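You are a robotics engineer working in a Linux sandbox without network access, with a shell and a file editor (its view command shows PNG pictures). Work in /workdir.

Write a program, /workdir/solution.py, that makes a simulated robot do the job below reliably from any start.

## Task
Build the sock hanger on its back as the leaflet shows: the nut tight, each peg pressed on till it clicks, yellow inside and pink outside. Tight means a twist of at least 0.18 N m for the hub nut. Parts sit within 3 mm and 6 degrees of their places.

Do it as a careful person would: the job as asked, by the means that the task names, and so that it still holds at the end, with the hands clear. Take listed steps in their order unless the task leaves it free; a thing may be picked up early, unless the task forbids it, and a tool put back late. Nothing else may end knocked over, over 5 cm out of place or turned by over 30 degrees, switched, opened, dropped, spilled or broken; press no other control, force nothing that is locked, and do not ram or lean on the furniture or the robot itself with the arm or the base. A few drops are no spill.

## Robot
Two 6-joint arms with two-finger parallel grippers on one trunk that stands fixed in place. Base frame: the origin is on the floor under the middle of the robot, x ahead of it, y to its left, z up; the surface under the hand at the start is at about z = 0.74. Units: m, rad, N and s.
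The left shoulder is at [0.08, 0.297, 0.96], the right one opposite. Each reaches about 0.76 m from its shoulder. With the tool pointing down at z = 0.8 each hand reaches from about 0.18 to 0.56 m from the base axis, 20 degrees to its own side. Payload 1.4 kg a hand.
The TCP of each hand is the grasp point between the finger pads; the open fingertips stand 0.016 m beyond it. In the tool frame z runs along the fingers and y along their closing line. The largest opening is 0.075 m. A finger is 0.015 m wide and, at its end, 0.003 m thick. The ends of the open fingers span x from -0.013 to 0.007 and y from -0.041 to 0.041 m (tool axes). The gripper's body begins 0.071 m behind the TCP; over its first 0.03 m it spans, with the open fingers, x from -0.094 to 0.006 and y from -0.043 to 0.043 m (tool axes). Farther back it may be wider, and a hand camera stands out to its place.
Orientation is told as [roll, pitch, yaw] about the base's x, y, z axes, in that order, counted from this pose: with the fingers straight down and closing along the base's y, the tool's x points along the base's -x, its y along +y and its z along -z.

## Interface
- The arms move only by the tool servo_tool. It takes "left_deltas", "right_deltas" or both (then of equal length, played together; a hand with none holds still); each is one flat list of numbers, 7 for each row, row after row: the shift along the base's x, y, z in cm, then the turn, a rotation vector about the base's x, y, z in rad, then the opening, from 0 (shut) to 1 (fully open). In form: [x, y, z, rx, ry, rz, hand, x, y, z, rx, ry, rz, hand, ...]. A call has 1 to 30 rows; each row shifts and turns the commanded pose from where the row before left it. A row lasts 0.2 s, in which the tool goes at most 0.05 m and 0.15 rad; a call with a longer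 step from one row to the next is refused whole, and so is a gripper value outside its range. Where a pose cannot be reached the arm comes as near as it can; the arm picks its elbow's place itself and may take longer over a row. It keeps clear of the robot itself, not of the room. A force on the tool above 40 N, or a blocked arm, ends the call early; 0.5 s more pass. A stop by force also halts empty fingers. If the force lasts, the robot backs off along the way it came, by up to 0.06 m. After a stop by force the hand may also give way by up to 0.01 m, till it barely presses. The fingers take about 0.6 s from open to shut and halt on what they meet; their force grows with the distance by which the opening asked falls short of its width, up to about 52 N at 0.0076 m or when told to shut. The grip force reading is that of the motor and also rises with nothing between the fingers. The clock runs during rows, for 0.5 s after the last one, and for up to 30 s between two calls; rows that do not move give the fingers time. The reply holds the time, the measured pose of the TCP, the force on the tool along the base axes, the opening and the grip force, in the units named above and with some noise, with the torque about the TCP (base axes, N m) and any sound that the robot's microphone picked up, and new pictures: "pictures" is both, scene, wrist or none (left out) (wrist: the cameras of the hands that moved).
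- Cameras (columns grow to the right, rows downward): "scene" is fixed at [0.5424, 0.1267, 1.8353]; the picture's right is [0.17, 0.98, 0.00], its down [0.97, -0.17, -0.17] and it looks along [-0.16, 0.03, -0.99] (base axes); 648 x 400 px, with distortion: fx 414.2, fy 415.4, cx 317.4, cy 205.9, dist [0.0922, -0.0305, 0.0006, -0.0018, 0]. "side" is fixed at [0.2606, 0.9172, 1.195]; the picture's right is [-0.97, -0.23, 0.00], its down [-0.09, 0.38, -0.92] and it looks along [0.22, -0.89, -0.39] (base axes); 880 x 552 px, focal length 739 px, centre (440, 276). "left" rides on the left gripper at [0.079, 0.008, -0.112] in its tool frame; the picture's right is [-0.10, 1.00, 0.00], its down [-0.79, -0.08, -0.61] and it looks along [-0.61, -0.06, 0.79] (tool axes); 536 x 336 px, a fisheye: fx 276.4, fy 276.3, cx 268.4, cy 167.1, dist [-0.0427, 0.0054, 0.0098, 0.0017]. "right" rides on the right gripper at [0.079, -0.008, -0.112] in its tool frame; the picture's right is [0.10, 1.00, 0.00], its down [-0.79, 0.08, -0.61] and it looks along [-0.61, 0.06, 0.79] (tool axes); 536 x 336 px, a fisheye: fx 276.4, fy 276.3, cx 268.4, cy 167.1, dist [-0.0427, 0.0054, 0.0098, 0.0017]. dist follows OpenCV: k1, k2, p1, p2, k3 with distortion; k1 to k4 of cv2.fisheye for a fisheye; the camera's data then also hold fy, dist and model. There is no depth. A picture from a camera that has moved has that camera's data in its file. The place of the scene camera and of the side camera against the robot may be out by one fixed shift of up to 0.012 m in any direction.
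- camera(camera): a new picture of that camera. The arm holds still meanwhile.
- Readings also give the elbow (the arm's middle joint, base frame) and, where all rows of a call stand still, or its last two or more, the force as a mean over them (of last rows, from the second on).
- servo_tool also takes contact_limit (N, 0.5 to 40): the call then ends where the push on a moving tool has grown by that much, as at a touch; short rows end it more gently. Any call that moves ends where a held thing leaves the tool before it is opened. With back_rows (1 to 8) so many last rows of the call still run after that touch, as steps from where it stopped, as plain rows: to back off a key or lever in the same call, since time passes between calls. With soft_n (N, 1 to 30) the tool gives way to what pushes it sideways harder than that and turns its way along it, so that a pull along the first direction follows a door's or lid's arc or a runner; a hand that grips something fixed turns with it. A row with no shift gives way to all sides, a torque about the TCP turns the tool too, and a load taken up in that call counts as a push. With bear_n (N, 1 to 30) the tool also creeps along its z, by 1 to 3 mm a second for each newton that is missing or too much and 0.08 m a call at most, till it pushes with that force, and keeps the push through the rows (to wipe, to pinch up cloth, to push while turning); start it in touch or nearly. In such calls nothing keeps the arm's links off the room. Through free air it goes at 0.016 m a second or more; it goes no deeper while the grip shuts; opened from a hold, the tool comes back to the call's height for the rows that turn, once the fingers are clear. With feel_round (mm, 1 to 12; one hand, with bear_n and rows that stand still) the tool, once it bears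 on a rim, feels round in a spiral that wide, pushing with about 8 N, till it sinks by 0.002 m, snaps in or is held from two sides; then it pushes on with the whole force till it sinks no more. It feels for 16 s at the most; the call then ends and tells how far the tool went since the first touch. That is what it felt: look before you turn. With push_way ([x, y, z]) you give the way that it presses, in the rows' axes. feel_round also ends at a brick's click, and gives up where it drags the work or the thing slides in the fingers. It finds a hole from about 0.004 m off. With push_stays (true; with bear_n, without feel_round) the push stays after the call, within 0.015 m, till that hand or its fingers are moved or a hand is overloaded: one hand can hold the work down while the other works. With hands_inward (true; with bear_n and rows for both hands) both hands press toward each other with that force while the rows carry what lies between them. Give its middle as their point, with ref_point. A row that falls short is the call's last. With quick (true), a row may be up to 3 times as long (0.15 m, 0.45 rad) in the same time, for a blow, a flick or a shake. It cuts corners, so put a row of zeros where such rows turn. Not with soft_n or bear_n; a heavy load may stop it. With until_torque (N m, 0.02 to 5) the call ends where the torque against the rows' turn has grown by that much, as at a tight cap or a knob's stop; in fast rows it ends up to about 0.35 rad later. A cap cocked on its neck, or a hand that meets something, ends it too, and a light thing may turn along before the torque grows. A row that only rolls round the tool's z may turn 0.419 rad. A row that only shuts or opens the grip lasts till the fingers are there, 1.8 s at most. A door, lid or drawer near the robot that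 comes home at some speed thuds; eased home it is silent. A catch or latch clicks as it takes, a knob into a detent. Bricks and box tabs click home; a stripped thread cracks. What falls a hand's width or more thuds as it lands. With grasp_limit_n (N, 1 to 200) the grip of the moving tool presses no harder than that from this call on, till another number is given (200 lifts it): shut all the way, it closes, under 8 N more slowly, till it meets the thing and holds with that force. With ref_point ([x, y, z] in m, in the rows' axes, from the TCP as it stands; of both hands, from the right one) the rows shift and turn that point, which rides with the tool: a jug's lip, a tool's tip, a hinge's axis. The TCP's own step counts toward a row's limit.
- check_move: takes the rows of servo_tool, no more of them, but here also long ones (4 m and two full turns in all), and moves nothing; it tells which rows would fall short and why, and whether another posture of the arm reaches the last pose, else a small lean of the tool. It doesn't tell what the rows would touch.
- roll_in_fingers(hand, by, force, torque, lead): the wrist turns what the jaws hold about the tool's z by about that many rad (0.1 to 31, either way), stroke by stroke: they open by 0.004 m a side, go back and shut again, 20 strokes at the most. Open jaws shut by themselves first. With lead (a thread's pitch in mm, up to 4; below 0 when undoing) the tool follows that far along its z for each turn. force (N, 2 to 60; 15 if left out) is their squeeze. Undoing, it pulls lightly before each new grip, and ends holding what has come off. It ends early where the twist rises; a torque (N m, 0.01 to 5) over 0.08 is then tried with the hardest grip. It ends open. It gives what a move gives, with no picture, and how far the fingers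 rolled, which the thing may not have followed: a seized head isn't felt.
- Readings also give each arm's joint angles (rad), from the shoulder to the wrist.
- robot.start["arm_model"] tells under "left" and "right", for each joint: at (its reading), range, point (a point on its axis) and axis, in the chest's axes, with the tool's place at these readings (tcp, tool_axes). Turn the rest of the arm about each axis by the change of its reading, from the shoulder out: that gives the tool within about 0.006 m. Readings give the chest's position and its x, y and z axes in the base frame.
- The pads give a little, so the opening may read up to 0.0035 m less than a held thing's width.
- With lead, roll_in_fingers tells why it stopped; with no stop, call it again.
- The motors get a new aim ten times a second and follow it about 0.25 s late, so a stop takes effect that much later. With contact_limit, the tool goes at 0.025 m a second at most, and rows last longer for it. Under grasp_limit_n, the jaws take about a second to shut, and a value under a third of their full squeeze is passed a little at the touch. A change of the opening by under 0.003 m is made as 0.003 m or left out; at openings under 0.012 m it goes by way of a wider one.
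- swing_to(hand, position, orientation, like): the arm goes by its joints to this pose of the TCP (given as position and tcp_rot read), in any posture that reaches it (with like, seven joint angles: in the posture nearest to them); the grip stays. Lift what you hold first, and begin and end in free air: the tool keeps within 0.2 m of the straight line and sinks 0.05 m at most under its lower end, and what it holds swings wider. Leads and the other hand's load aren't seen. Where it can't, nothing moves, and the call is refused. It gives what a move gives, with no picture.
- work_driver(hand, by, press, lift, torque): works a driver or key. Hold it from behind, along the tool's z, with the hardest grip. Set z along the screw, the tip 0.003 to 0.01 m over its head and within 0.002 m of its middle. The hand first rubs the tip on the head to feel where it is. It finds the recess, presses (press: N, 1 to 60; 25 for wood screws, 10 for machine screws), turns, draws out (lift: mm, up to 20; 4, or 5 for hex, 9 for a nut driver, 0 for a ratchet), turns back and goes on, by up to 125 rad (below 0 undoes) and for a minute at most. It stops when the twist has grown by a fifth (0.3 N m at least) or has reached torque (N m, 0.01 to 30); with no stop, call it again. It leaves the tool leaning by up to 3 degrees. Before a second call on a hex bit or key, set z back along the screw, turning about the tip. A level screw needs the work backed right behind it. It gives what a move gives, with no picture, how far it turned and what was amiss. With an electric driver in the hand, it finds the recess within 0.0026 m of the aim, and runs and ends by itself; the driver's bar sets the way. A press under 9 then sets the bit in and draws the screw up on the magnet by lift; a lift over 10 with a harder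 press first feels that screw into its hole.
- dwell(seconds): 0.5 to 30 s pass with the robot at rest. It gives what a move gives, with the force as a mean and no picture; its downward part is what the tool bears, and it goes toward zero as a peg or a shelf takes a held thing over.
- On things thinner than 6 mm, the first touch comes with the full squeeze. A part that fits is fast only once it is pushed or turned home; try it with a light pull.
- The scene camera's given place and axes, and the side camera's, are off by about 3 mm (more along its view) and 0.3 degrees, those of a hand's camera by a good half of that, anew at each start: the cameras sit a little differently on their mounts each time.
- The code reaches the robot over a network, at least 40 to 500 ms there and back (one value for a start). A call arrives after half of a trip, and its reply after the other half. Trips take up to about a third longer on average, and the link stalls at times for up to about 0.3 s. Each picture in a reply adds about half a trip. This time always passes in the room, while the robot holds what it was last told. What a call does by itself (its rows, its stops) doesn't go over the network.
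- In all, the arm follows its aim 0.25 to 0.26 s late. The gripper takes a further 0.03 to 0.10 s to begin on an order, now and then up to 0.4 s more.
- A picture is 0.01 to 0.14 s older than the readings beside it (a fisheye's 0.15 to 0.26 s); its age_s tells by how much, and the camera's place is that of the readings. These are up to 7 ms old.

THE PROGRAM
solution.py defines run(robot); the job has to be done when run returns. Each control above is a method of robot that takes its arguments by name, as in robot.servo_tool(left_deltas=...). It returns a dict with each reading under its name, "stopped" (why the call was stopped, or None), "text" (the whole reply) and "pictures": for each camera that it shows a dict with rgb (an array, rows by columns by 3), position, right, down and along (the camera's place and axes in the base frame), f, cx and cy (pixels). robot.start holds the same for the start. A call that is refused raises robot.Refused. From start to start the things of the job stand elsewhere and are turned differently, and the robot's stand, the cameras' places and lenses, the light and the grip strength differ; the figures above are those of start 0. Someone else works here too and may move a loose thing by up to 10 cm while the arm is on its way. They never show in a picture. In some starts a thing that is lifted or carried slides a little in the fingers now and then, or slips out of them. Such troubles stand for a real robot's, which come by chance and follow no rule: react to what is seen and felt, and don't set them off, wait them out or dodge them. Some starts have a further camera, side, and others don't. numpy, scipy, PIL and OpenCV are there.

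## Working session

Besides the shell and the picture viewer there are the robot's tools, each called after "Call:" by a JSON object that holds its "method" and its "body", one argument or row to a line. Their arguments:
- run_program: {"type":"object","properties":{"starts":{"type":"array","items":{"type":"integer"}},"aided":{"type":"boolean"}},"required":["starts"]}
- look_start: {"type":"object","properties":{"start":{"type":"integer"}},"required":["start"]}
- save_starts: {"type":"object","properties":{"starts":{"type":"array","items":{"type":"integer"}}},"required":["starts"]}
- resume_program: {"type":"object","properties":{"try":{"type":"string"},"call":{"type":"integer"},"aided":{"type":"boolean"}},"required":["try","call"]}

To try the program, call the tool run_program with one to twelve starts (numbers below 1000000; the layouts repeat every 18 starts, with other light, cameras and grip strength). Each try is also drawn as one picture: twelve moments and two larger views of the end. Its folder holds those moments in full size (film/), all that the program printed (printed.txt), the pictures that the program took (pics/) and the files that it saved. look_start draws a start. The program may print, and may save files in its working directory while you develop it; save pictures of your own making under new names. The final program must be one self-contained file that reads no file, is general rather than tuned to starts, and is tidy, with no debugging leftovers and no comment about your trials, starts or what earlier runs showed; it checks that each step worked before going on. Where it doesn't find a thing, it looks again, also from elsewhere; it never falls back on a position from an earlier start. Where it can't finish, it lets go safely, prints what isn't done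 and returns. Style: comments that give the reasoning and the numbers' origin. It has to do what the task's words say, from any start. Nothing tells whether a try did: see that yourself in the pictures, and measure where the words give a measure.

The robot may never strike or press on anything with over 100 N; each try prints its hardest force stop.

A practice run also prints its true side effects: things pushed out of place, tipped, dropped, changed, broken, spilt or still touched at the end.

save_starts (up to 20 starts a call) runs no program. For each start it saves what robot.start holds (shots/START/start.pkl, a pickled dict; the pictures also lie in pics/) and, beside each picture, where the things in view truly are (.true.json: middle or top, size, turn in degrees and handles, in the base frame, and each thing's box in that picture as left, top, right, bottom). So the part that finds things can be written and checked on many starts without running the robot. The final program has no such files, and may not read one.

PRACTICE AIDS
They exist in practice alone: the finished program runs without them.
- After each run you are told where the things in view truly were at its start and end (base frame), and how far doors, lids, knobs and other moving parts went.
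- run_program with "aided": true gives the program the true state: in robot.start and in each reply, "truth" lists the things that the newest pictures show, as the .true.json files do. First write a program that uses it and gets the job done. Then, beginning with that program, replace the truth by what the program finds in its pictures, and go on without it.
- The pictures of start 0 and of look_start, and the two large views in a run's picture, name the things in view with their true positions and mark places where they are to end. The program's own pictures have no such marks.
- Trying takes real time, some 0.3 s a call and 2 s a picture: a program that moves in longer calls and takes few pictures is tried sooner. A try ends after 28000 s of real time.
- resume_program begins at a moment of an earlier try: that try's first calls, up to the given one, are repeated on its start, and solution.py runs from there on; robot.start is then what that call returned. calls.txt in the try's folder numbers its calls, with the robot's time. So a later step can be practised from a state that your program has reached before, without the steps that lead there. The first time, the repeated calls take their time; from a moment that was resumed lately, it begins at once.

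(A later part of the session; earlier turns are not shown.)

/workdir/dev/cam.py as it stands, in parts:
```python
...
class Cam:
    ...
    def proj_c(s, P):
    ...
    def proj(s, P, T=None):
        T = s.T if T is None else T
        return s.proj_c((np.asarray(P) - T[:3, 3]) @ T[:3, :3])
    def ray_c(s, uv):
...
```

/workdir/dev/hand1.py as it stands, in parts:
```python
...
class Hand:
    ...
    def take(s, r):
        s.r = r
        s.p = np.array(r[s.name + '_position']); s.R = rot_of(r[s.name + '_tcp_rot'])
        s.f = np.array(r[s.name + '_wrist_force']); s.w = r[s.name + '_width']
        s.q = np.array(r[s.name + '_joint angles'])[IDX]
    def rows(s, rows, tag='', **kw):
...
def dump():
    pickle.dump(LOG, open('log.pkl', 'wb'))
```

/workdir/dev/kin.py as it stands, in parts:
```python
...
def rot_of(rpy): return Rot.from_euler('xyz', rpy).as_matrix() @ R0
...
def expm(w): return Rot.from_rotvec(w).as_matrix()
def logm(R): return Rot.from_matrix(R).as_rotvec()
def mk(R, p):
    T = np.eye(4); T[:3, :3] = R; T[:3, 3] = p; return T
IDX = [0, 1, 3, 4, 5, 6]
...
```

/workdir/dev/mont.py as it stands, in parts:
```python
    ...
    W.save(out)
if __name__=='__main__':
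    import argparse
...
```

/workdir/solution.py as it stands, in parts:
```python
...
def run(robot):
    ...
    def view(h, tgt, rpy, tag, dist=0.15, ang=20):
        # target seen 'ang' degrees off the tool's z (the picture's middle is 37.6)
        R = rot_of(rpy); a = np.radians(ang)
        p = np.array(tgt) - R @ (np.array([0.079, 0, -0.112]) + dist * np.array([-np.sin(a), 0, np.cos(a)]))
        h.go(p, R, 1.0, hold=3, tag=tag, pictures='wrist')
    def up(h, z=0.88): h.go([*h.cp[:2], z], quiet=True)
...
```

View /workdir/v/a.png

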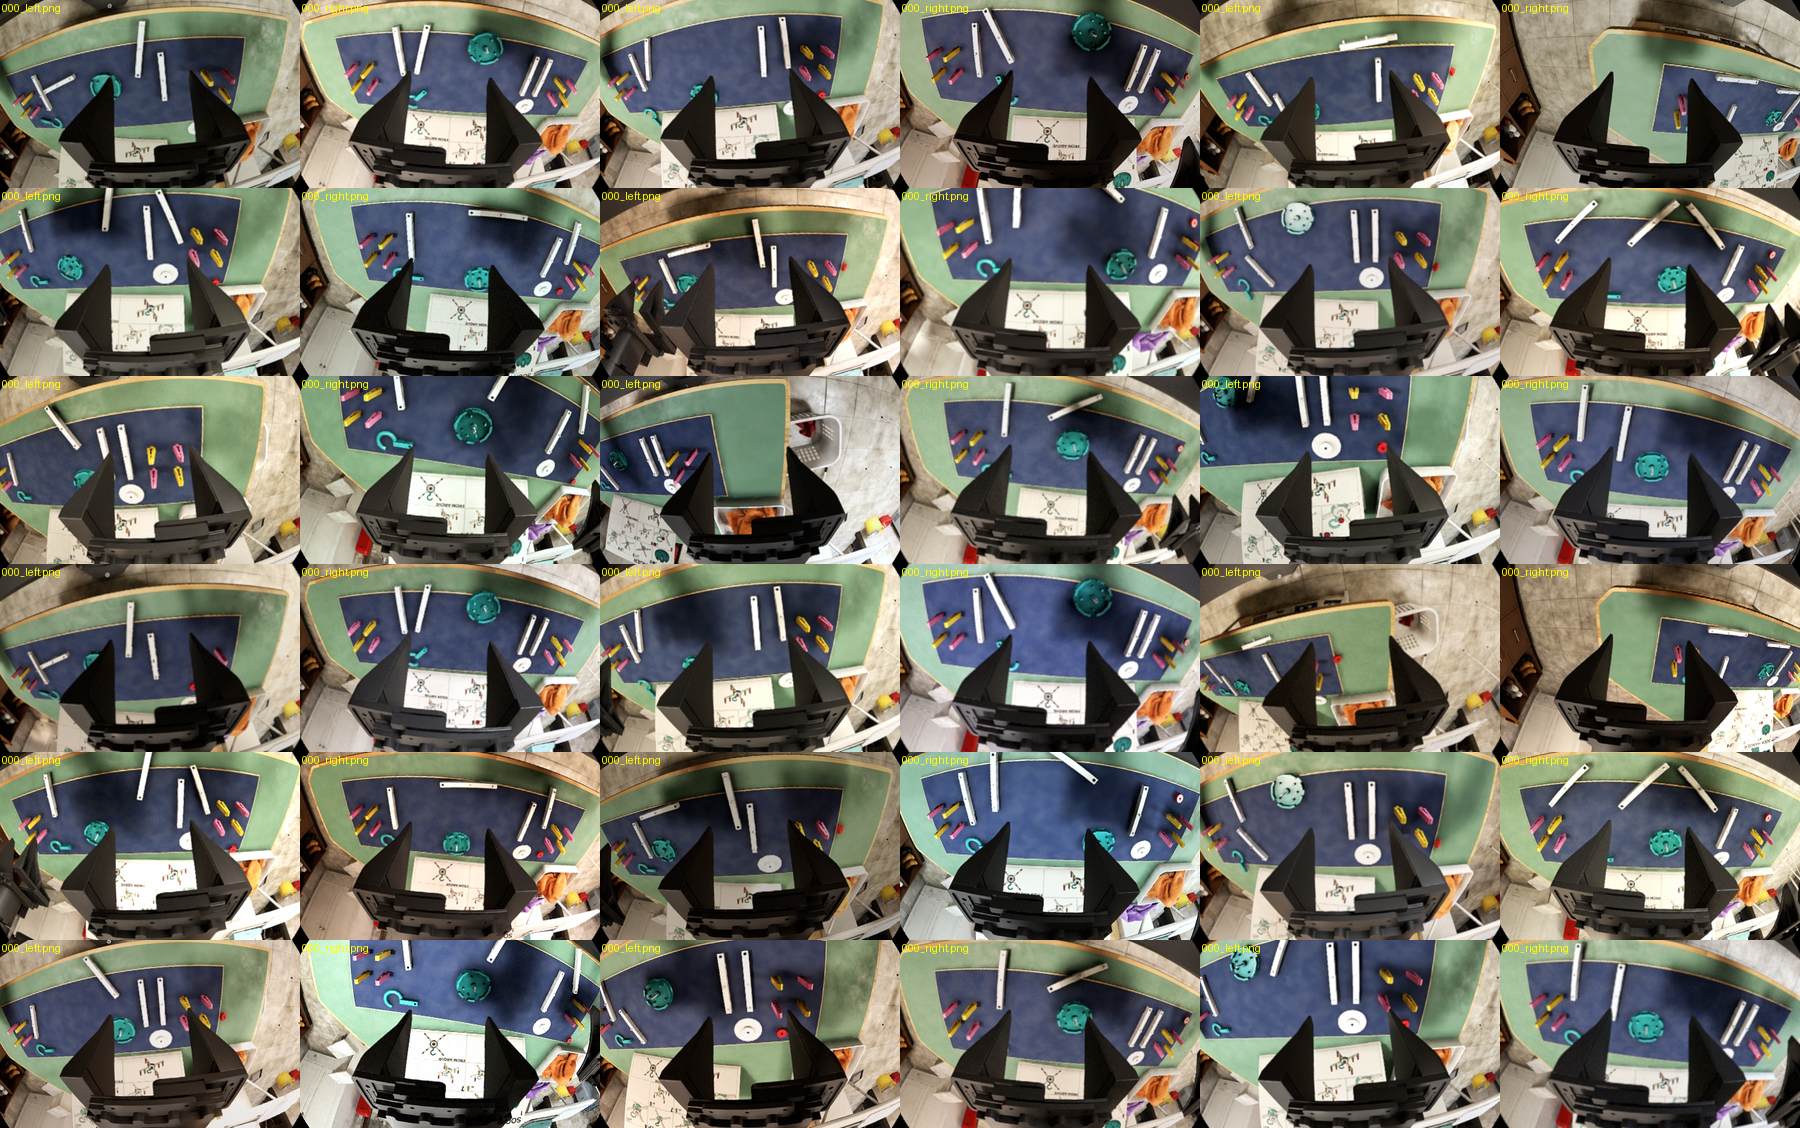

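```bash
cd /workdir; cat > dev/shp.py <<'EOF'
from cam import *
def ring(r, z, n=24, x=0., y=0., a0=0.):
    a = a0 + np.arange(n) * 2 * np.pi / n
    return np.c_[x + r * np.cos(a), y + r * np.sin(a), np.full(n, float(z))]
def cyl(r, z0, z1, x=0., y=0., n=24, r1=None):
    return ring(r, z0, n, x, y), ring(r if r1 is None else r1, z1, n, x, y)
def prism(xy, z0, z1):
    xy = np.array(xy, float); return np.c_[xy, np.full(len(xy), float(z0))], np.c_[xy, np.full(len(xy), float(z1))]
def box(x0, x1, y0, y1, z0, z1): return prism([(x0, y0), (x1, y0), (x1, y1), (x0, y1)], z0, z1)
def turned(piece, a):
    R = expm([0, 0, a]); return piece[0] @ R.T, piece[1] @ R.T
def unit(v): return v / (np.linalg.norm(v, axis=-1, keepdims=True) + 1e-12)
class Shape:
    def __init__(s, pieces, holes=(), spacing=1.5, like=None):
        N, D, first, E = [], [], [], []
        for lo, hi in pieces:
            lo, hi = lo * 1e-3, hi * 1e-3; n = len(lo); mid = (lo.mean(0) + hi.mean(0)) / 2
            lo1, hi1 = np.roll(lo, -1, 0), np.roll(hi, -1, 0)
            nn = unit(np.vstack([np.cross(hi1 - lo, hi - lo1), np.cross(lo, lo1).sum(0), np.cross(hi, hi1).sum(0)]))
            on = np.vstack([(lo + lo1 + hi + hi1) / 4, lo.mean(0), hi.mean(0)])
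            nn *= np.sign(((on - mid) * nn).sum(1))[:, None]
            first.append(sum(map(len, N))); N.append(nn); D.append((nn * on).sum(1))
            for i in range(n):
                E += [(lo[i], lo1[i], nn[i], nn[n]), (hi[i], hi1[i], nn[i], nn[n + 1]), (lo[i], hi[i], nn[i], nn[(i - 1) % n])]
        s.N, s.D, s.first = np.vstack(N), np.concatenate(D), np.array(first)
        s.verts = np.vstack([np.vstack(p) for p in pieces]) * 1e-3
        s.mid = (s.verts.min(0) + s.verts.max(0)) / 2; s.radius = np.linalg.norm(s.verts - s.mid, axis=1).max()
        a, b, n1, n2 = map(np.array, zip(*E))
        s.count = like.count if like else np.maximum(1, np.round(np.linalg.norm(b - a, axis=1) * 1e3 / spacing)).astype(int)
        k = np.repeat(np.arange(len(a)), s.count); t = np.concatenate([(np.arange(c) + 0.5) / c for c in s.count])
        P = a[k] + (b - a)[k] * t[:, None]; tan = unit(b - a)[k]; n1, n2 = n1[k], n2[k]
        e = 2e-4; m = unit(n1 - n2)
        i1, i2, i3 = s.inside(P + e * m + e * 0.2 * n1), s.inside(P - e * m + e * 0.2 * n2), s.inside(P + e * (n1 + n2))
        s.keep = like.keep if like else ~(i1 | i2 | i3)
        s.P, s.tan, s.n1, s.n2 = P[s.keep], tan[s.keep], n1[s.keep], n2[s.keep]
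        s.sharp = (s.n1 * s.n2).sum(1) < 0.6
        s.hole = np.zeros(len(s.P), bool)
        for (x, y, z, r, up) in holes:
            p = ring(r, z, 14, x, y) * 1e-3; rad = ring(1, 0, 14); n = np.tile([0., 0., up], (14, 1))
            s.P = np.vstack([s.P, p]); s.tan = np.vstack([s.tan, np.cross(n, rad)]); s.n1 = np.vstack([s.n1, n]); s.n2 = np.vstack([s.n2, n - 0.01 * rad])
            s.sharp = np.r_[s.sharp, np.ones(14, bool)]; s.hole = np.r_[s.hole, np.ones(14, bool)]
    def inside(s, P):
        return (np.maximum.reduceat(P @ s.N.T - s.D, s.first, 1) < 0).any(1)
    def hits(s, A, B):
        a = (A @ s.N.T - s.D).astype(np.float32); b = (B @ s.N.T - s.D).astype(np.float32)
        t = a / (a - b + 1e-12)
        t0 = np.maximum.reduceat(np.where(a > 0, np.where(b > 0, 2, t), 0), s.first, 1)
        t1 = np.minimum.reduceat(np.where(b > 0, t, 1), s.first, 1)
        return (t0 < t1).any(1)
def app(T, P): return P @ T[:3, :3].T + T[:3, 3]
def inv(T): return mk(T[:3, :3].T, -T[:3, :3].T @ T[:3, 3])
def edges_seen(shape, T, eye, others=()):
    e = app(inv(T), eye); v = unit(e - shape.P)
    f1, f2 = (shape.n1 * v).sum(1), (shape.n2 * v).sum(1)
    contour = (f1 > 0) != (f2 > 0)
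    i = np.flatnonzero(contour | (shape.sharp & (f1 > 0.1) & (f2 > 0.1)))
    out = unit(np.cross(shape.tan[i], v[i])); out *= np.sign((out * (shape.n1[i] + shape.n2[i])).sum(1))[:, None]
    A = shape.P[i] + 2e-4 * unit(shape.n1[i] + shape.n2[i]) + 3e-4 * v[i]
    ok = ~shape.hits(A, e[None])
    for sh, To in others:
        M = inv(To) @ T; ok &= ~sh.hits(app(M, A), app(M, e)[None])
    i, out = i[ok], out[ok]
    Q = shape.P[i] + 8e-4 * out
    outline = contour[i] & ~shape.hits(Q - 0.2 * v[i], e[None])
    return i, out, outline
def chroma(rgb):
    x = np.log(cv2.GaussianBlur(rgb.astype(np.float32), (0, 0), 0.7) + 6)
    return x[..., 0] - x[..., 1], x[..., 2] - x[..., 1], x
def ramp(x, a, b): return np.clip((x - a) / (b - a), 0, 1)
def classes(rgb):
    u, v, x = chroma(rgb); top = x.max(2)
    lit = ramp(top, np.log(26), np.log(40))
    C = dict(
        teal=ramp(u, -0.28, -0.5) * ramp(v, 0.3, 0.15) * ramp(v - u, 0.2, 0.4) * lit,
        yellow=ramp(v, -0.7, -1.0) * ramp(u, 0.0, 0.1) * ramp(u, 0.7, 0.55) * lit,
        pink=ramp(u, 0.25, 0.45) * ramp(v / np.maximum(u, 0.1), 0.08, 0.2) * lit,
        red=ramp(u, 0.6, 0.9) * ramp(v / np.maximum(u, 0.1), 0.2, 0.1) * ramp(v, -0.45, -0.3) * lit,
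        white=ramp(u, -0.12, -0.05) * ramp(u, 0.3, 0.2) * ramp(v, -0.4, -0.28) * ramp(v, 0.25, 0.12) * ramp(top, np.log(60), np.log(95)),
        blue=ramp(v, 0.1, 0.25) * ramp(u, 0.2, 0.05) * ramp(u + v, -0.3, -0.1))
    return C
def look_up(img, uv):
    uv = uv.astype(np.float32); sh = uv.shape[:-1]; n = int(np.prod(sh)); m = uv.reshape(-1, 2)
    m = np.vstack([m, np.zeros((-n % 1024, 2), np.float32)]).reshape(-1, 1024, 2)
    r = cv2.remap(img, m, None, cv2.INTER_LINEAR, borderMode=cv2.BORDER_REPLICATE)
    return r.reshape(-1, *img.shape[2:])[:n].reshape(*sh, *img.shape[2:])
def outline_px(cam, Tc, shape, T, i, out):
    P = app(T, shape.P[i]); uv = cam.proj(P, Tc)
    t = unit(cam.proj(P + 1e-4 * shape.tan[i] @ T[:3, :3].T, Tc) - uv); n = np.c_[-t[:, 1], t[:, 0]]
    n *= np.sign((n * (cam.proj(P + 1e-4 * out @ T[:3, :3].T, Tc) - uv)).sum(1))[:, None]
    return uv, n, t
def find_edges(img, cls, uv, n, t, outline, reach):
    s = np.arange(-reach - 2, reach + 2.01, 0.5)
    line = uv[:, None] + s[None, :, None] * n[:, None]
    prof = sum(look_up(img, line + k * t[:, None]) for k in (-0.8, 0, 0.8)) / 3
    g = np.zeros(prof.shape[:2]); g[:, 2:-2] = np.linalg.norm(prof[:, 4:] - prof[:, :-4], axis=2) / 2
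    c = look_up(cls, line); gate = np.zeros_like(g); gate[:, 4:-4] = c[:, :-8] * (1 - c[:, 8:])
    peak = np.zeros_like(g, bool); peak[:, 1:-1] = (g[:, 1:-1] >= g[:, :-2]) & (g[:, 1:-1] > g[:, 2:])
    score = np.sqrt(g) * peak * np.where(outline[:, None], 0.25 + gate, 1) * np.exp(-0.5 * (s / (0.8 * reach)) ** 2) * (np.abs(s) <= reach)
    j = np.clip(score.argmax(1), 1, len(s) - 2); k = np.arange(len(j))
    a, b, c_ = g[k, j - 1], g[k, j], g[k, j + 1]
    d = s[j] + 0.5 * 0.5 * (a - c_) / np.minimum(a - 2 * b + c_, -1e-6)
    w = ramp(b, 3, 14) * (score[k, j] > 0) * np.where(outline, 0.3 + 0.7 * gate[k, j], 0.6)
    return np.clip(d, -reach, reach), w
EOF
cat > dev/parts.py <<'EOF'
from shp import *
PAR = dict(
 arm=dict(L=142., w=6.5, h=18., step=26., sh=4., hx=7., hr=3.3, s1=77., s2=134., sr=2.4, sz=24., w0=6.5, h0=18.),
 hub=dict(R=43., t=4., ro=43., ri=38., wh=16., ga=11., gh=11., pr=26., ph=26., pd=2.5, pz=15., br=8., bz=17., sr=3., sz=39.),
 hook=dict(L=45., w=6., h=16., step=26., sh=4., hx=7., hr=3.3, cx=72., cy=0., R=24., r=5.5, cz=5.5, a0=-185., a1=95.),
 disc=dict(R=36., t=3., r=13., h=13., hr=3.5),
 nut=dict(R=13., h=14., hr=3.),
 peg=dict(sr=4.7, sz=8., w=6., b=9.5, m=7., mz=61., tp=3., H=67., bz=8., k=9.5, kz=12.),
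 mat=dict(a=137.5, b=410.))
def arm(p):
    return [box(0, p['step'], -p['w0'], p['w0'], p['sh'], p['h0']), box(p['step'], p['L'], -p['w'], p['w'], 0, p['h'])] + \
        [cyl(p['sr'], p['h'], p['sz'], x, n=12) for x in (p['s1'], p['s2'])], [(p['hx'], 0, p['h0'], p['hr'], 1)]
def hub(p):
    pcs = [cyl(p['R'], 0, p['t'], n=48), cyl(p['br'], p['t'], p['bz']), cyl(p['sr'], p['bz'], p['sz'], n=12)]
    for a in (0, 45, 135, 225, 315):
        r = p['pr'] if a else p['ph']
        pcs.append(turned(cyl(p['pd'], p['t'], p['pz'], r, n=12), np.radians(a)))
    for a, b, n in ((p['gh'], 45 - p['ga'], 2), (45 + p['ga'], 135 - p['ga'], 3), (135 + p['ga'], 225 - p['ga'], 3), (225 + p['ga'], 315 - p['ga'], 3), (315 + p['ga'], 360 - p['gh'], 2)):
        e = np.radians(np.linspace(a, b, n + 1)); h = (e[1] - e[0]) / 2
        for m in e[:-1] + h:
            y = p.get('yk', 41.) * np.tan(h) + p.get('y0', 0.)
            pcs.append(turned(box(p['ri'], p['ro'], -y, y, p['t'], p['wh']), m))
    return pcs, []
def hook(p):
    pcs = [box(0, p['step'], -p['w'], p['w'], p['sh'], p['h']), box(p['step'], p['L'], -p['w'], p['w'], 0, p['h'])]
    c = ring(1, 0, 12); rs = []
    for a in np.radians(np.linspace(p['a0'], p['a1'], 12)):
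        r = p['R'] + p['r'] * c[:, 0]
        rs.append(np.c_[p['cx'] + r * np.cos(a), p['cy'] + r * np.sin(a), p['cz'] + p['r'] * c[:, 1]])
    return pcs + list(zip(rs[:-1], rs[1:])), [(p['hx'], 0, p['h'], p['hr'], 1)]
def disc(p): return [cyl(p['R'], 0, p['t'], n=48), cyl(p['r'], p['t'], p['h'], n=32)], [(0, 0, p['h'], p['hr'], 1)]
def nut(p): return [cyl(p['R'], 0, p['h'], n=32)], [(0, 0, p['h'], p['hr'], 1)]
def peg(p):
    prof = [(p['b'], p['bz']), (p['m'], p['mz']), (p['tp'], p['H'])]
    prof = np.array(prof + [(-x, z) for x, z in prof[::-1]])
    return [cyl(p['sr'], 0, p['bz'], n=16), tuple(np.c_[prof[:, 0], np.full(len(prof), y), prof[:, 1]] for y in (-p['w'], p['w']))], []
def mat(p): return [box(-p['a'], p['a'], -p['b'], p['b'], -0.1, 0)], []
BUILD = dict(arm=arm, hub=hub, hook=hook, disc=disc, nut=nut, peg=peg, mat=mat)
def make(kind, p=None, like=None): return Shape(*BUILD[kind](p or PAR[kind]), like=like, spacing=8 if kind == 'mat' else 1.5)
def finger(w, sg):
    tip = np.array([(7, 0, 16), (7, 3.5, 16), (-13, 3.5, 16), (-13, 0, 16)], float)
    root = np.array([(8, 0, -60), (8, 22, -60), (-60, 22, -60), (-60, 0, -60)], float)
    return tuple((v + [0, w * 500, 0]) * [1, sg, 1] for v in (tip, root))
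def gripper(w): return Shape([finger(w, 1), finger(w, -1), box(-94, 8, -65, 65, -100, -60)], spacing=4)
def things(truth):
    out = []
    for t in truth:
        n = t['name']; kind = [k for k in ('nut', 'peg', 'arm', 'hub', 'hook', 'disc') if k in n][0]
        col = dict(nut='red', arm='white', disc='white', hub='teal', hook='teal').get(kind) or n.split()[0]
        yaw = np.radians(t['yaw'] + (90 if kind == 'hub' else 0))
        R = expm([0, 0, yaw]); m = make(kind).mid * [1, 1, 0]
        out.append(dict(kind=kind, col=col, T=mk(R, np.r_[t['centre'][:2], t['foot_top_z'][0]] - R @ m)))
    return out
EOF
cat > dev/calib0.py <<'EOF'
from parts import *
import pickle, json, glob
def load(run, start):
    T = {}
    for f in glob.glob(f'/workdir/shots/{start}/pics/*.true.json'):
        for t in json.load(open(f))['things']: T[(t['name'], tuple(t['centre']))] = t
    obs = things(T.values())
    c = np.mean([o['T'][:3, 3] for o in obs if o['kind'] == 'peg'], 0)
    obs.append(dict(kind='mat', col='blue', T=mk(np.eye(3), c + [0.015, 0, 0])))
    pics = []
    for l in pickle.load(open(f'/workdir/runs/{run}/log.pkl', 'rb')):
        r = l['r']; h = l['hand']
        if h in r['pictures'] and not any('reach' in k for k in r):
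            c = Cam(r['pictures'][h]); tool = mk(rot_of(r[h + '_tcp_rot']), r[h + '_position'])
            pics.append(dict(cam=c, hand=h, tool=tool, mount=inv(tool) @ c.T, Tc=c.T.copy(), w=r[h + '_width'], q=np.array(r[h + '_joint angles'])[IDX], C=classes(c.rgb), img=c.rgb.astype(np.float32), tag=l['tag'], f=r[h+'_wrist_force']))
    return obs, pics
def seen(pic, obs, S):
    res = []; cam, Tc = pic['cam'], pic['Tc']; G = (gripper(pic['w']), Tc @ inv(pic['mount']))
    for k, o in enumerate(obs):
        sh = S[o['kind']]; c = app(o['T'], sh.mid); uv = cam.proj(c, Tc)
        if o['kind'] != 'mat' and not (-80 < uv[0] < 616 and -80 < uv[1] < 330): continue
        oth = [(S[b['kind']], b['T']) for b in obs if b is not o and b['kind'] != 'mat' and (o['kind'] == 'mat' or np.linalg.norm(b['T'][:3, 3] - c) < 0.17)]
        i, out, ol = edges_seen(sh, o['T'], Tc[:3, 3], oth + [G])
        if not len(i): continue
        uv, n, t = outline_px(cam, Tc, sh, o['T'], i, out)
        ok = (uv[:, 0] > 4) & (uv[:, 0] < 531) & (uv[:, 1] > 4) & (uv[:, 1] < 331) & (np.linalg.norm(uv - cam.c, axis=1) < 280)
        if o['kind'] == 'mat': ok &= ol
        if ok.sum() > 5: res.append(dict(k=k, i=i[ok], uv=uv[ok], n=n[ok], t=t[ok], ol=ol[ok]))
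    return res
def coarse(pic, obs, S):
    cam = pic['cam']
    for span, step, gap in ((6, 0.75, 4), (1.2, 0.3, 2)):
        E = seen(pic, obs, S); best = (-1e9, None)
        g = np.radians(np.arange(-span, span + 1e-6, step)); W = np.array(np.meshgrid(g, g, g[::2])).reshape(3, -1).T
        Rs = Rot.from_rotvec(W).as_matrix(); sc = np.zeros(len(W))
        for e in E:
            o = obs[e['k']]; j = np.flatnonzero(e['ol'])[::4]
            if not len(j): continue
            d = cam.ray_c(e['uv'][j]); uv = cam.proj_c(np.einsum('kj,wji->wki', d, Rs))
            c = cv2.GaussianBlur(pic['C'][o['col']], (0, 0), gap / 2)
            sc += (look_up(c, uv - gap * e['n'][j]) - look_up(c, uv + gap * e['n'][j])).sum(1) * (2 if o['kind'] == 'mat' else 1)
        pic['Tc'] = pic['Tc'] @ mk(Rs[sc.argmax()], [0, 0, 0])
def draw(pic, obs, S, scale=2):
    im = cv2.resize((255 * (pic['cam'].rgb / 255) ** 0.8).astype(np.uint8), None, fx=scale, fy=scale, interpolation=cv2.INTER_CUBIC)
    G = gripper(pic['w']); Tt = pic['Tc'] @ inv(pic['mount']); i, out, ol = edges_seen(G, Tt, pic['Tc'][:3, 3])
    for e in seen(pic, obs, S) + [dict(uv=pic['cam'].proj(app(Tt, G.P[i]), pic['Tc']), ol=ol)]:
        for p, ol in zip(e['uv'], e['ol']):
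            cv2.circle(im, tuple(int(v) for v in ((p + 0.5) * scale - 0.5) * 16), 12, (255, 0, 0) if ol else (255, 160, 0), -1, cv2.LINE_AA, 4)
    return im
def nudge(T, x): return mk(expm(x[3:]) @ T[:3, :3], T[:3, 3] + x[:3])
def measure(pic, obs, S, reach):
    E = seen(pic, obs, S)
    for e in E:
        d, w = find_edges(pic['img'], pic['C'][obs[e['k']]['col']], e['uv'], e['n'], e['t'], e['ol'], reach)
        e['q'] = e['uv'] + d[:, None] * e['n']; e['w'] = w
    return E
def fit_cam(pic, obs, S, reaches=(6, 4, 3)):
    for reach in reaches:
        E = measure(pic, obs, S, reach)
        P = np.vstack([app(obs[e['k']]['T'], S[obs[e['k']]['kind']].P[e['i']]) for e in E]); q, n, w = (np.concatenate([e[k] for e in E]) for k in 'qnw')
        for it in range(4):
            f = lambda T: ((pic['cam'].proj(P, T) - q) * n).sum(1)
            r = f(pic['Tc']); J = np.array([(f(nudge(pic['Tc'], 1e-5 * e)) - r) / 1e-5 for e in np.eye(6)]).T
            ww = w / (1 + (r / (reach / 3)) ** 2)
            pic['Tc'] = nudge(pic['Tc'], -np.linalg.solve(J.T @ (J * ww[:, None]) + np.eye(6) * 1e3, J.T @ (ww * r)))
if __name__ == '__main__':
    np.set_printoptions(precision=2, suppress=True, linewidth=160)
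    S = {k: make(k) for k in PAR}; sets = []
    for run, st in (('003_start0', 0), ('004_start3', 3)):
        obs, pics = load(run, st); pics = [p for p in pics if p['tag'] not in ('leaflet', 'iso', 'above')]
        for p in pics:
            coarse(p, obs, S); fit_cam(p, obs, S)
            Tt = p['Tc'] @ inv(p['mount'])
            print(p['hand'], p['tag'], p['q'], (Tt[:3, 3] - p['tool'][:3, 3]) * 1e3, np.degrees(logm(Tt[:3, :3] @ p['tool'][:3, :3].T)))
        sets.append((obs, pics))
    pickle.dump(sets, open('/workdir/dev/sets.pkl', 'wb'))
    obs, pics = sets[1]
    cv2.imwrite('/workdir/v/a.png', np.vstack([np.hstack([draw(pics[i], obs, S)[:480, 150:950] for i in r]) for r in ((0, 3), (9, 13), (16, 5))])[..., ::-1])
EOF
cd dev; time python3 calib0.py
```

```text
left hub [0.39 0.89 1.11 1.13 1.57 0.39] [4.32 9.23 0.57] [ 1.2   3.64 -1.12]
left hub [0.39 0.91 1.17 1.06 1.57 0.39] [2.1  7.98 1.02] [ 1.88  2.29 -1.18]
left hub [0.44 0.62 1.66 0.82 1.87 1.43] [-4.02  3.88  3.95] [ 1.    4.66 -1.6 ]
left hub [ 0.48  0.6   1.7   0.57  1.42 -0.49] [ 4.68 10.11 -3.88] [ 2.2   2.92 -1.01]
left hub [ 0.61  0.26  2.34 -0.17  2.    0.45] [ 2.7   6.76 -7.99] [3.92 4.15 0.51]
left arm [0.06 0.32 1.89 0.62 1.59 0.06] [-0.13  1.77 -4.24] [ 0.32  3.83 -1.16]
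left arm [0.07 0.43 2.   0.4  1.59 0.06] [ 0.32  2.43 -3.13] [ 0.44  4.01 -1.11]
left arm [0.04 0.48 1.96 0.71 1.87 1.61] [-1.1  -1.24 -0.45] [-1.43  4.38 -1.2 ]
left up [0.07 0.31 1.86 0.67 1.59 0.07] [-0.11  2.86 -4.25] [ 0.32  3.89 -1.04]
left peg [-0.32  0.41  1.85  0.59  1.48 -0.3 ] [-1.45 -5.98 -3.87] [-1.48  3.66 -0.91]
left peg [-0.47  0.    2.56 -0.27  1.2  -0.3 ] [  4.35  -7.12 -11.63] [-1.21  3.8  -0.74]
left nut [-0.18  0.82  1.09  0.92  1.51 -0.17] [-1.36 -0.33 -4.54] [-1.2   4.17 -0.99]
left disc [-0.18  0.75  1.4   0.4   1.47 -0.15] [-1.38 -0.27 -7.54] [-0.62  4.95 -0.83]
right hook [0.16 0.99 0.97 1.18 1.57 0.16] [-2.63  1.82  4.54] [-0.05  0.02 -4.21]
left disc [0.18 0.96 1.19 0.98 1.58 0.18] [1.02 0.25 0.9 ] [ 3.41 -0.75  0.63]
left disc [ 0.26  0.44  2.24 -0.12  1.71  0.21] [ 2.76  2.61 -3.39] [2.48 0.74 2.86]
left arms [0.32 0.26 1.96 0.92 1.57 0.31] [4.54 4.83 0.73] [2.65 0.87 0.3 ]
left arms [0.17 0.31 2.23 0.6  1.57 1.46] [ 2.76  4.39 -0.11] [0.94 1.99 0.23]
left arms [0.68 0.73 1.38 1.35 1.95 0.75] [8.37 4.19 4.38] [ 2.32 -0.41 -0.66]
left arms [0.61 0.42 2.09 0.83 2.08 1.96] [7.69 4.22 4.51] [2.07 0.2  0.05]
left nut [-0.38  0.38  1.92  0.84  1.57 -0.38] [ 1.42 -0.98  2.07] [1.01 2.41 0.3 ]
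left nut [-0.39  0.55  1.92  0.67  1.57 -0.39] [ 2.13 -2.58 -0.71] [0.76 2.24 0.08]
left nut [-0.53  0.27  2.46  0.06  1.38 -0.5 ] [-0.54 -1.6  -4.58] [0.23 2.18 0.89]
left pegs [-0.08 -0.32  2.77  0.1   1.52 -0.07] [ 1.31  0.72 -2.45] [1.22 2.06 1.43]
left pegs [0.23 0.03 2.32 0.76 2.07 1.51] [2.17 3.53 1.13] [2.6  0.5  0.23]
left pegs [-0.04  0.44  1.78  0.91  1.58 -0.04] [2.2  0.05 2.7 ] [2.2  1.65 0.19]
right hook [0.31 0.89 1.26 0.99 1.57 0.31] [-0.57 -2.66 -1.58] [ 0.02 -0.94  0.45]
right hook [ 0.49  0.88  1.36  0.91  1.57 -0.81] [ 2.56 -1.13 -4.56] [-3.52  1.84  1.43]
right hook [ 0.29  0.62  1.81  0.56  1.2  -1.18] [ 1.97 -3.16  1.95] [0.58 0.19 1.01]
right hub [0.9  0.72 1.54 0.87 1.57 0.9 ] [-0.28 -5.36  1.42] [-0.13  1.08  1.08]
right hub [1.03 0.83 1.35 0.96 1.57 0.04] [ 2.52 -5.97 -1.59] [0.04 0.47 0.51]
right hub [1.04 0.44 1.99 0.31 1.59 0.03] [-0.22 -5.64 -1.12] [-0.96  0.3   1.71]
right grip [0.6  0.93 1.06 1.14 1.57 0.1 ] [ 0.74 -4.79  0.06] [0.78 0.89 1.2 ]
right grip [0.6  0.94 1.06 1.14 1.57 0.1 ] [ 0.77 -4.58 -0.23] [0.77 0.93 1.24]
right grip [0.6  0.94 1.06 1.14 1.57 0.1 ] [ 0.86 -4.7  -0.24] [0.77 0.92 1.22]
right grip [0.6  0.94 1.06 1.14 1.57 0.1 ] [ 0.83 -4.74 -0.14] [0.8  0.87 1.21]
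real	0m11.060s
user	0m16.330s
sys	0m1.333s
```

View /workdir/v/a.png

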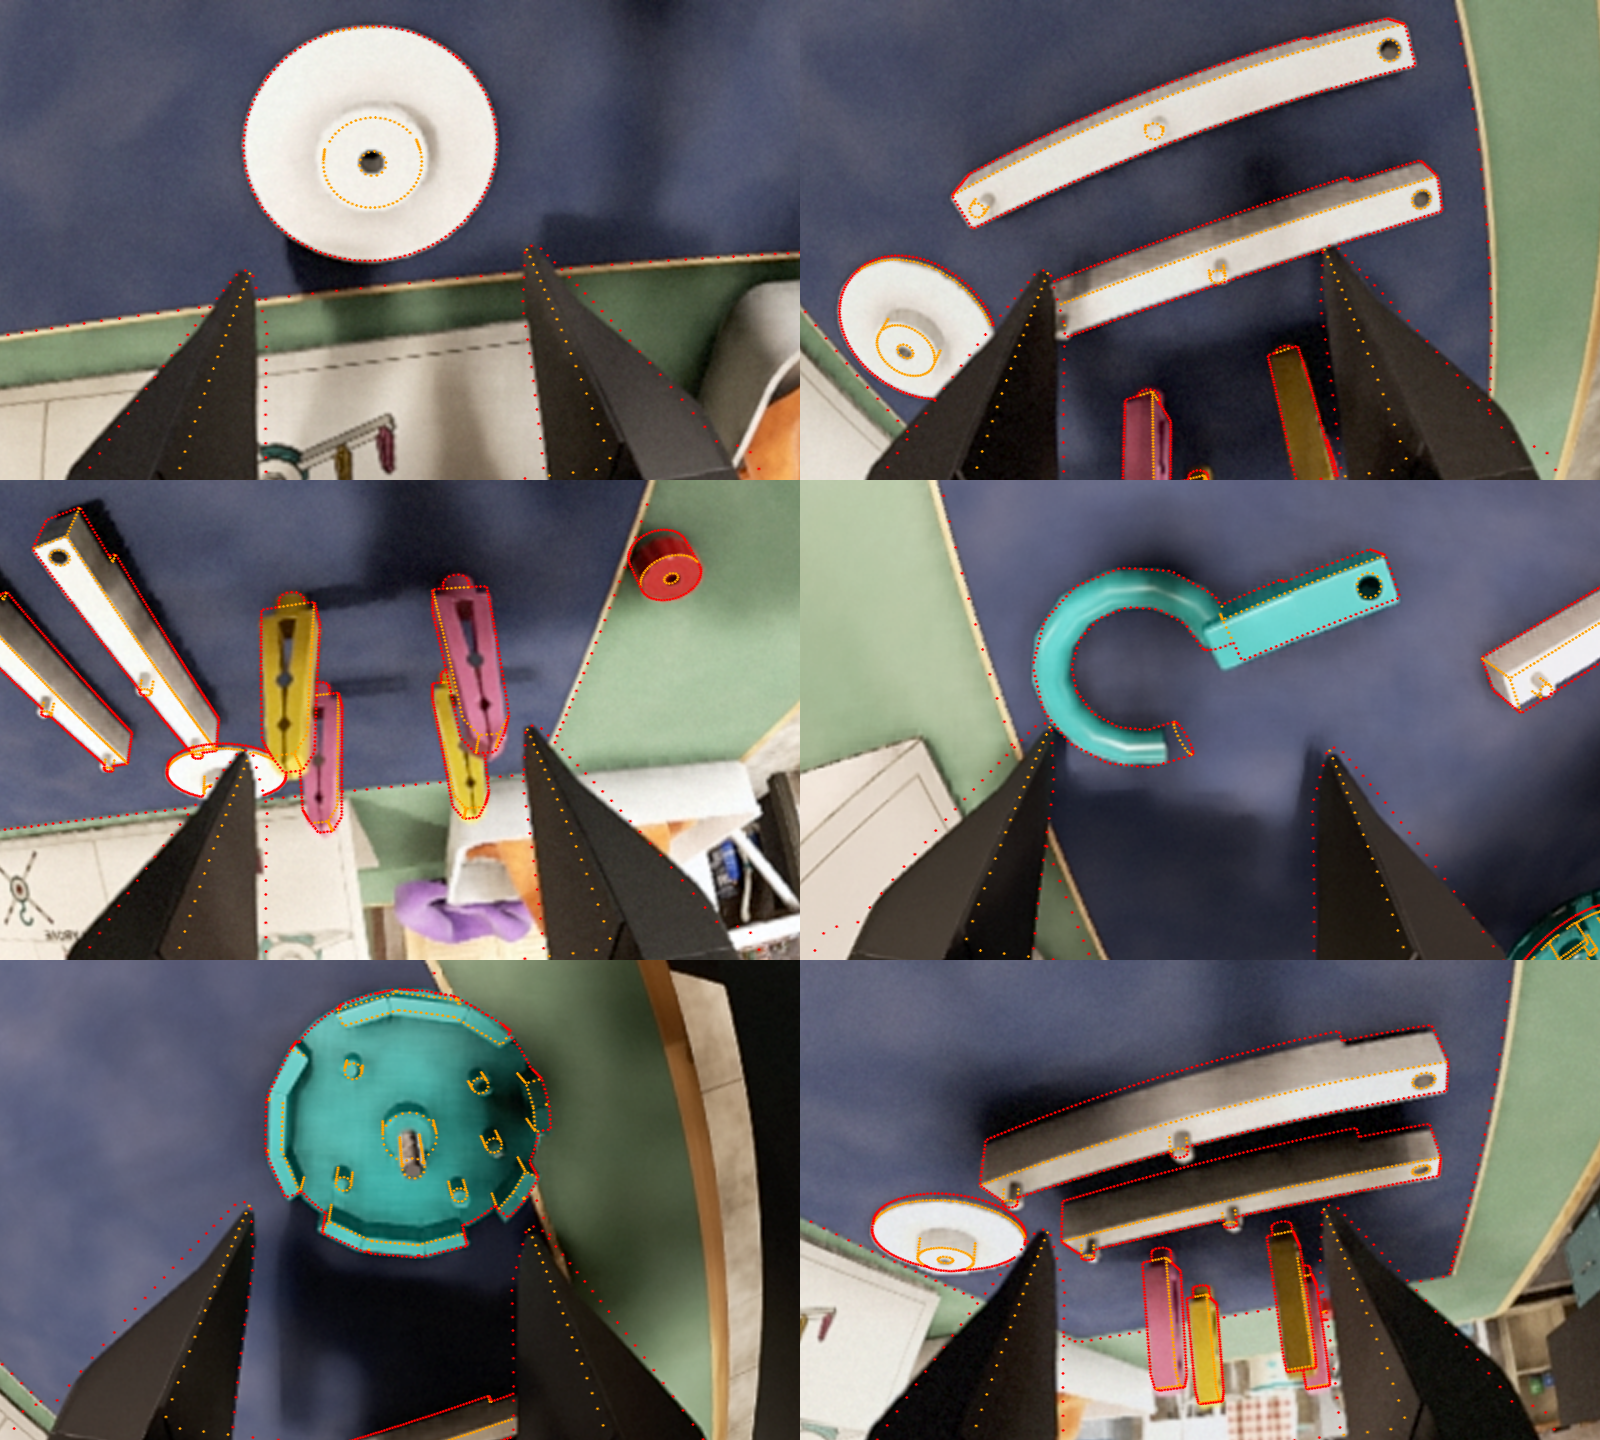

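```bash
cd /workdir/dev; cat > calib1.py <<'EOF'
from calib0 import *
import sys
np.set_printoptions(precision=2, suppress=True, linewidth=160)
FIX = {('arm', 'L'), ('peg', 'k'), ('peg', 'kz'), ('peg', 'sz')}
def bundle(sets, PAR, reaches, shape=True):
    names = [(k, n) for k in PAR for n in PAR[k] if (k, n) not in FIX] if shape else []
    P0 = {k: dict(v) for k, v in PAR.items()}
    for reach in reaches:
        S = {k: make(k) for k in PAR}
        dS = {}
        for k, n in names:
            p = dict(PAR[k]); p[n] += 0.01; dS[k, n] = (make(k, p, S[k]).P - S[k].P) / 0.01
        idx = {}; N = 0
        def alloc(key, n):
            nonlocal N
            idx[key] = np.arange(N, N + n); N += n
        for nm in names: alloc(nm, 1)
        for a, (obs, pics) in enumerate(sets):
            for k in range(len(obs)): alloc(('o', a, k), 3)
            for k in range(len(pics)): alloc(('c', a, k), 6)
            for h in ('left', 'right'):
                for col in ('white', 'other'): alloc(('b', a, h, col), 1)
        rows = []
        for a, (obs, pics) in enumerate(sets):
            for c, pic in enumerate(pics):
                for e in measure(pic, obs, S, reach):
                    o = obs[e['k']]; T = o['T']; P = app(T, S[o['kind']].P[e['i']])
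                    f = lambda P: ((pic['cam'].proj(P, pic['Tc']) - e['q']) * e['n']).sum(1)
                    r = f(P); G = np.array([(f(P + 1e-6 * v) - r) / 1e-6 for v in np.eye(3)]).T
                    cols = [idx['c', a, c], idx['o', a, e['k']], idx['b', a, pic['hand'], 'white' if o['col'] == 'white' else 'other']]
                    J = [-G, -np.cross(P - pic['Tc'][:3, 3], G), G[:, :2], np.cross(P - T[:3, 3], G)[:, 2:], (e['ol'] * (o['kind'] != 'mat'))[:, None] * 1.0]
                    for nm in names:
                        if nm[0] == o['kind']:
                            cols.append(idx[nm]); J.append(((dS[nm][e['i']] @ T[:3, :3].T) * G).sum(1)[:, None])
                    rows.append((np.concatenate(cols), np.hstack(J), r, e['w'], o['kind']))
        x = np.zeros(N)
        for it in range(4):
            H = np.eye(N) * 1e-3; g = np.zeros(N)
            for cols, J, r, w, kind in rows:
                ww = w / (1 + ((r + J @ x[cols]) / (reach / 4)) ** 2)
                H[np.ix_(cols, cols)] += J.T @ (J * ww[:, None]); g[cols] += J.T @ (ww * r)
            for nm in names:
                j = idx[nm][0]; H[j, j] += 0.3; g[j] += 0.3 * (PAR[nm[0]][nm[1]] - P0[nm[0]][nm[1]])
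            for a, (obs, pics) in enumerate(sets):
                for k, o in enumerate(obs):
                    o.setdefault('T0', o['T'].copy()); j = idx['o', a, k]
                    w = {'peg': [1e9, 1e9, 1e5], 'mat': [1e4, 1e4, 1e4]}.get(o['kind'], [1e6, 1e6, 1e3])
                    d = np.r_[(o['T'] - o['T0'])[:2, 3], logm(o['T'][:3, :3] @ o['T0'][:3, :3].T)[2]]
                    H[j, j] += w; g[j] += np.array(w) * d
            x = -np.linalg.solve(H, g)
        for nm in names: PAR[nm[0]][nm[1]] += x[idx[nm][0]]
        for a, (obs, pics) in enumerate(sets):
            for k, o in enumerate(obs):
                v = x[idx['o', a, k]]; o['T'] = nudge(o['T'], np.array([v[0], v[1], 0, 0, 0, v[2]]))
            for k, p in enumerate(pics): p['Tc'] = nudge(p['Tc'], x[idx['c', a, k]])
        print(reach, {k: round(float(np.median(np.abs(np.concatenate([(r + J @ x[c])[w > 0.3] for c, J, r, w, kk in rows if kk == k] + [[0]])))), 3) for k in PAR}, np.array([x[idx[k]][0] for k in idx if k[0] == 'b']))
    Cv = np.linalg.inv(H)
    for a, (obs, pics) in enumerate(sets):
        for k, p in enumerate(pics): j = idx['c', a, k]; p['cov'] = Cv[np.ix_(j, j)]
    if shape:
        for k in PAR: print(k, '=dict(' + ', '.join(f'{n}={v:.1f}' for n, v in PAR[k].items()) + '),')
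if __name__ == '__main__':
    sets = pickle.load(open('sets.pkl', 'rb'))
    PAR['hook'].update(L=49., a1=75.); PAR['hub'].update(yk=41., y0=0.); PAR['disc'].update(r=14.5)
    bundle(sets, PAR, (5, 4, 3, 3, 2.5, 2, 2, 2))
    pickle.dump((sets, PAR), open('sets1.pkl', 'wb'))
    S = {k: make(k) for k in PAR}
    def crop(a, i, x, y, s=140): return draw(sets[a][1][i], sets[a][0], S, 4)[y * 4:(y + s) * 4, x * 4:(x + s) * 4]
    cv2.imwrite('/workdir/v/a.png', np.vstack([np.hstack([crop(0, 1, 175, 10), crop(0, 2, 150, 0), crop(0, 4, 170, 0)]), np.hstack([crop(1, 9, 195, 35), crop(1, 13, 190, 25), crop(1, 5, 160, 40)])])[..., ::-1])
EOF
time python3 calib1.py
```

```text
5 {'arm': 0.231, 'hub': 0.662, 'hook': 0.454, 'disc': 0.331, 'nut': 0.48, 'peg': 0.423, 'mat': 0.349} [-0.1   0.16 -0.8   0.14 -0.18  0.13 -0.14 -0.14]
4 {'arm': 0.199, 'hub': 0.564, 'hook': 0.421, 'disc': 0.281, 'nut': 0.45, 'peg': 0.323, 'mat': 0.353} [-0.    0.12 -0.57  0.07 -0.04  0.11 -0.03 -0.15]
3 {'arm': 0.183, 'hub': 0.501, 'hook': 0.381, 'disc': 0.268, 'nut': 0.417, 'peg': 0.32, 'mat': 0.359} [ 0.04  0.14 -0.44  0.09  0.02  0.12 -0.   -0.11]
3 {'arm': 0.181, 'hub': 0.476, 'hook': 0.381, 'disc': 0.264, 'nut': 0.407, 'peg': 0.337, 'mat': 0.357} [ 0.05  0.13 -0.43  0.08  0.03  0.11  0.01 -0.11]
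2.5 {'arm': 0.175, 'hub': 0.451, 'hook': 0.36, 'disc': 0.256, 'nut': 0.392, 'peg': 0.322, 'mat': 0.341} [ 0.06  0.15 -0.35  0.1   0.05  0.13  0.03 -0.07]
2 {'arm': 0.17, 'hub': 0.423, 'hook': 0.341, 'disc': 0.248, 'nut': 0.376, 'peg': 0.3, 'mat': 0.32} [ 0.08  0.19 -0.29  0.13  0.07  0.17  0.04 -0.02]
2 {'arm': 0.17, 'hub': 0.413, 'hook': 0.336, 'disc': 0.246, 'nut': 0.382, 'peg': 0.3, 'mat': 0.298} [ 0.08  0.19 -0.3   0.14  0.07  0.17  0.04 -0.01]
2 {'arm': 0.171, 'hub': 0.41, 'hook': 0.336, 'disc': 0.247, 'nut': 0.378, 'peg': 0.301, 'mat': 0.292} [ 0.08  0.18 -0.3   0.14  0.07  0.17  0.04 -0.02]
arm =dict(L=142.0, w=6.5, h=14.3, step=25.8, sh=3.4, hx=6.8, hr=3.0, s1=75.0, s2=131.1, sr=2.5, sz=22.1, w0=6.6, h0=14.8),
hub =dict(R=43.9, t=1.1, ro=42.7, ri=37.4, wh=13.6, ga=10.1, gh=10.0, pr=27.0, ph=26.8, pd=2.9, pz=13.3, br=8.0, bz=13.0, sr=3.0, sz=36.6, yk=39.0, y0=0.3),
hook =dict(L=49.9, w=6.4, h=14.6, step=25.4, sh=3.4, hx=6.5, hr=3.3, cx=72.4, cy=-0.3, R=24.8, r=5.5, cz=4.1, a0=-182.7, a1=78.9),
disc =dict(R=36.2, t=0.7, r=15.0, h=11.1, hr=3.0),
nut =dict(R=12.7, h=11.9, hr=3.0),
peg =dict(sr=6.2, sz=8.0, w=5.9, b=9.2, m=4.7, mz=62.4, tp=5.1, H=65.1, bz=9.2, k=9.5, kz=12.0),
mat =dict(a=135.2, b=405.7),
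real	0m14.656s
user	0m26.572s
sys	0m1.536s
```

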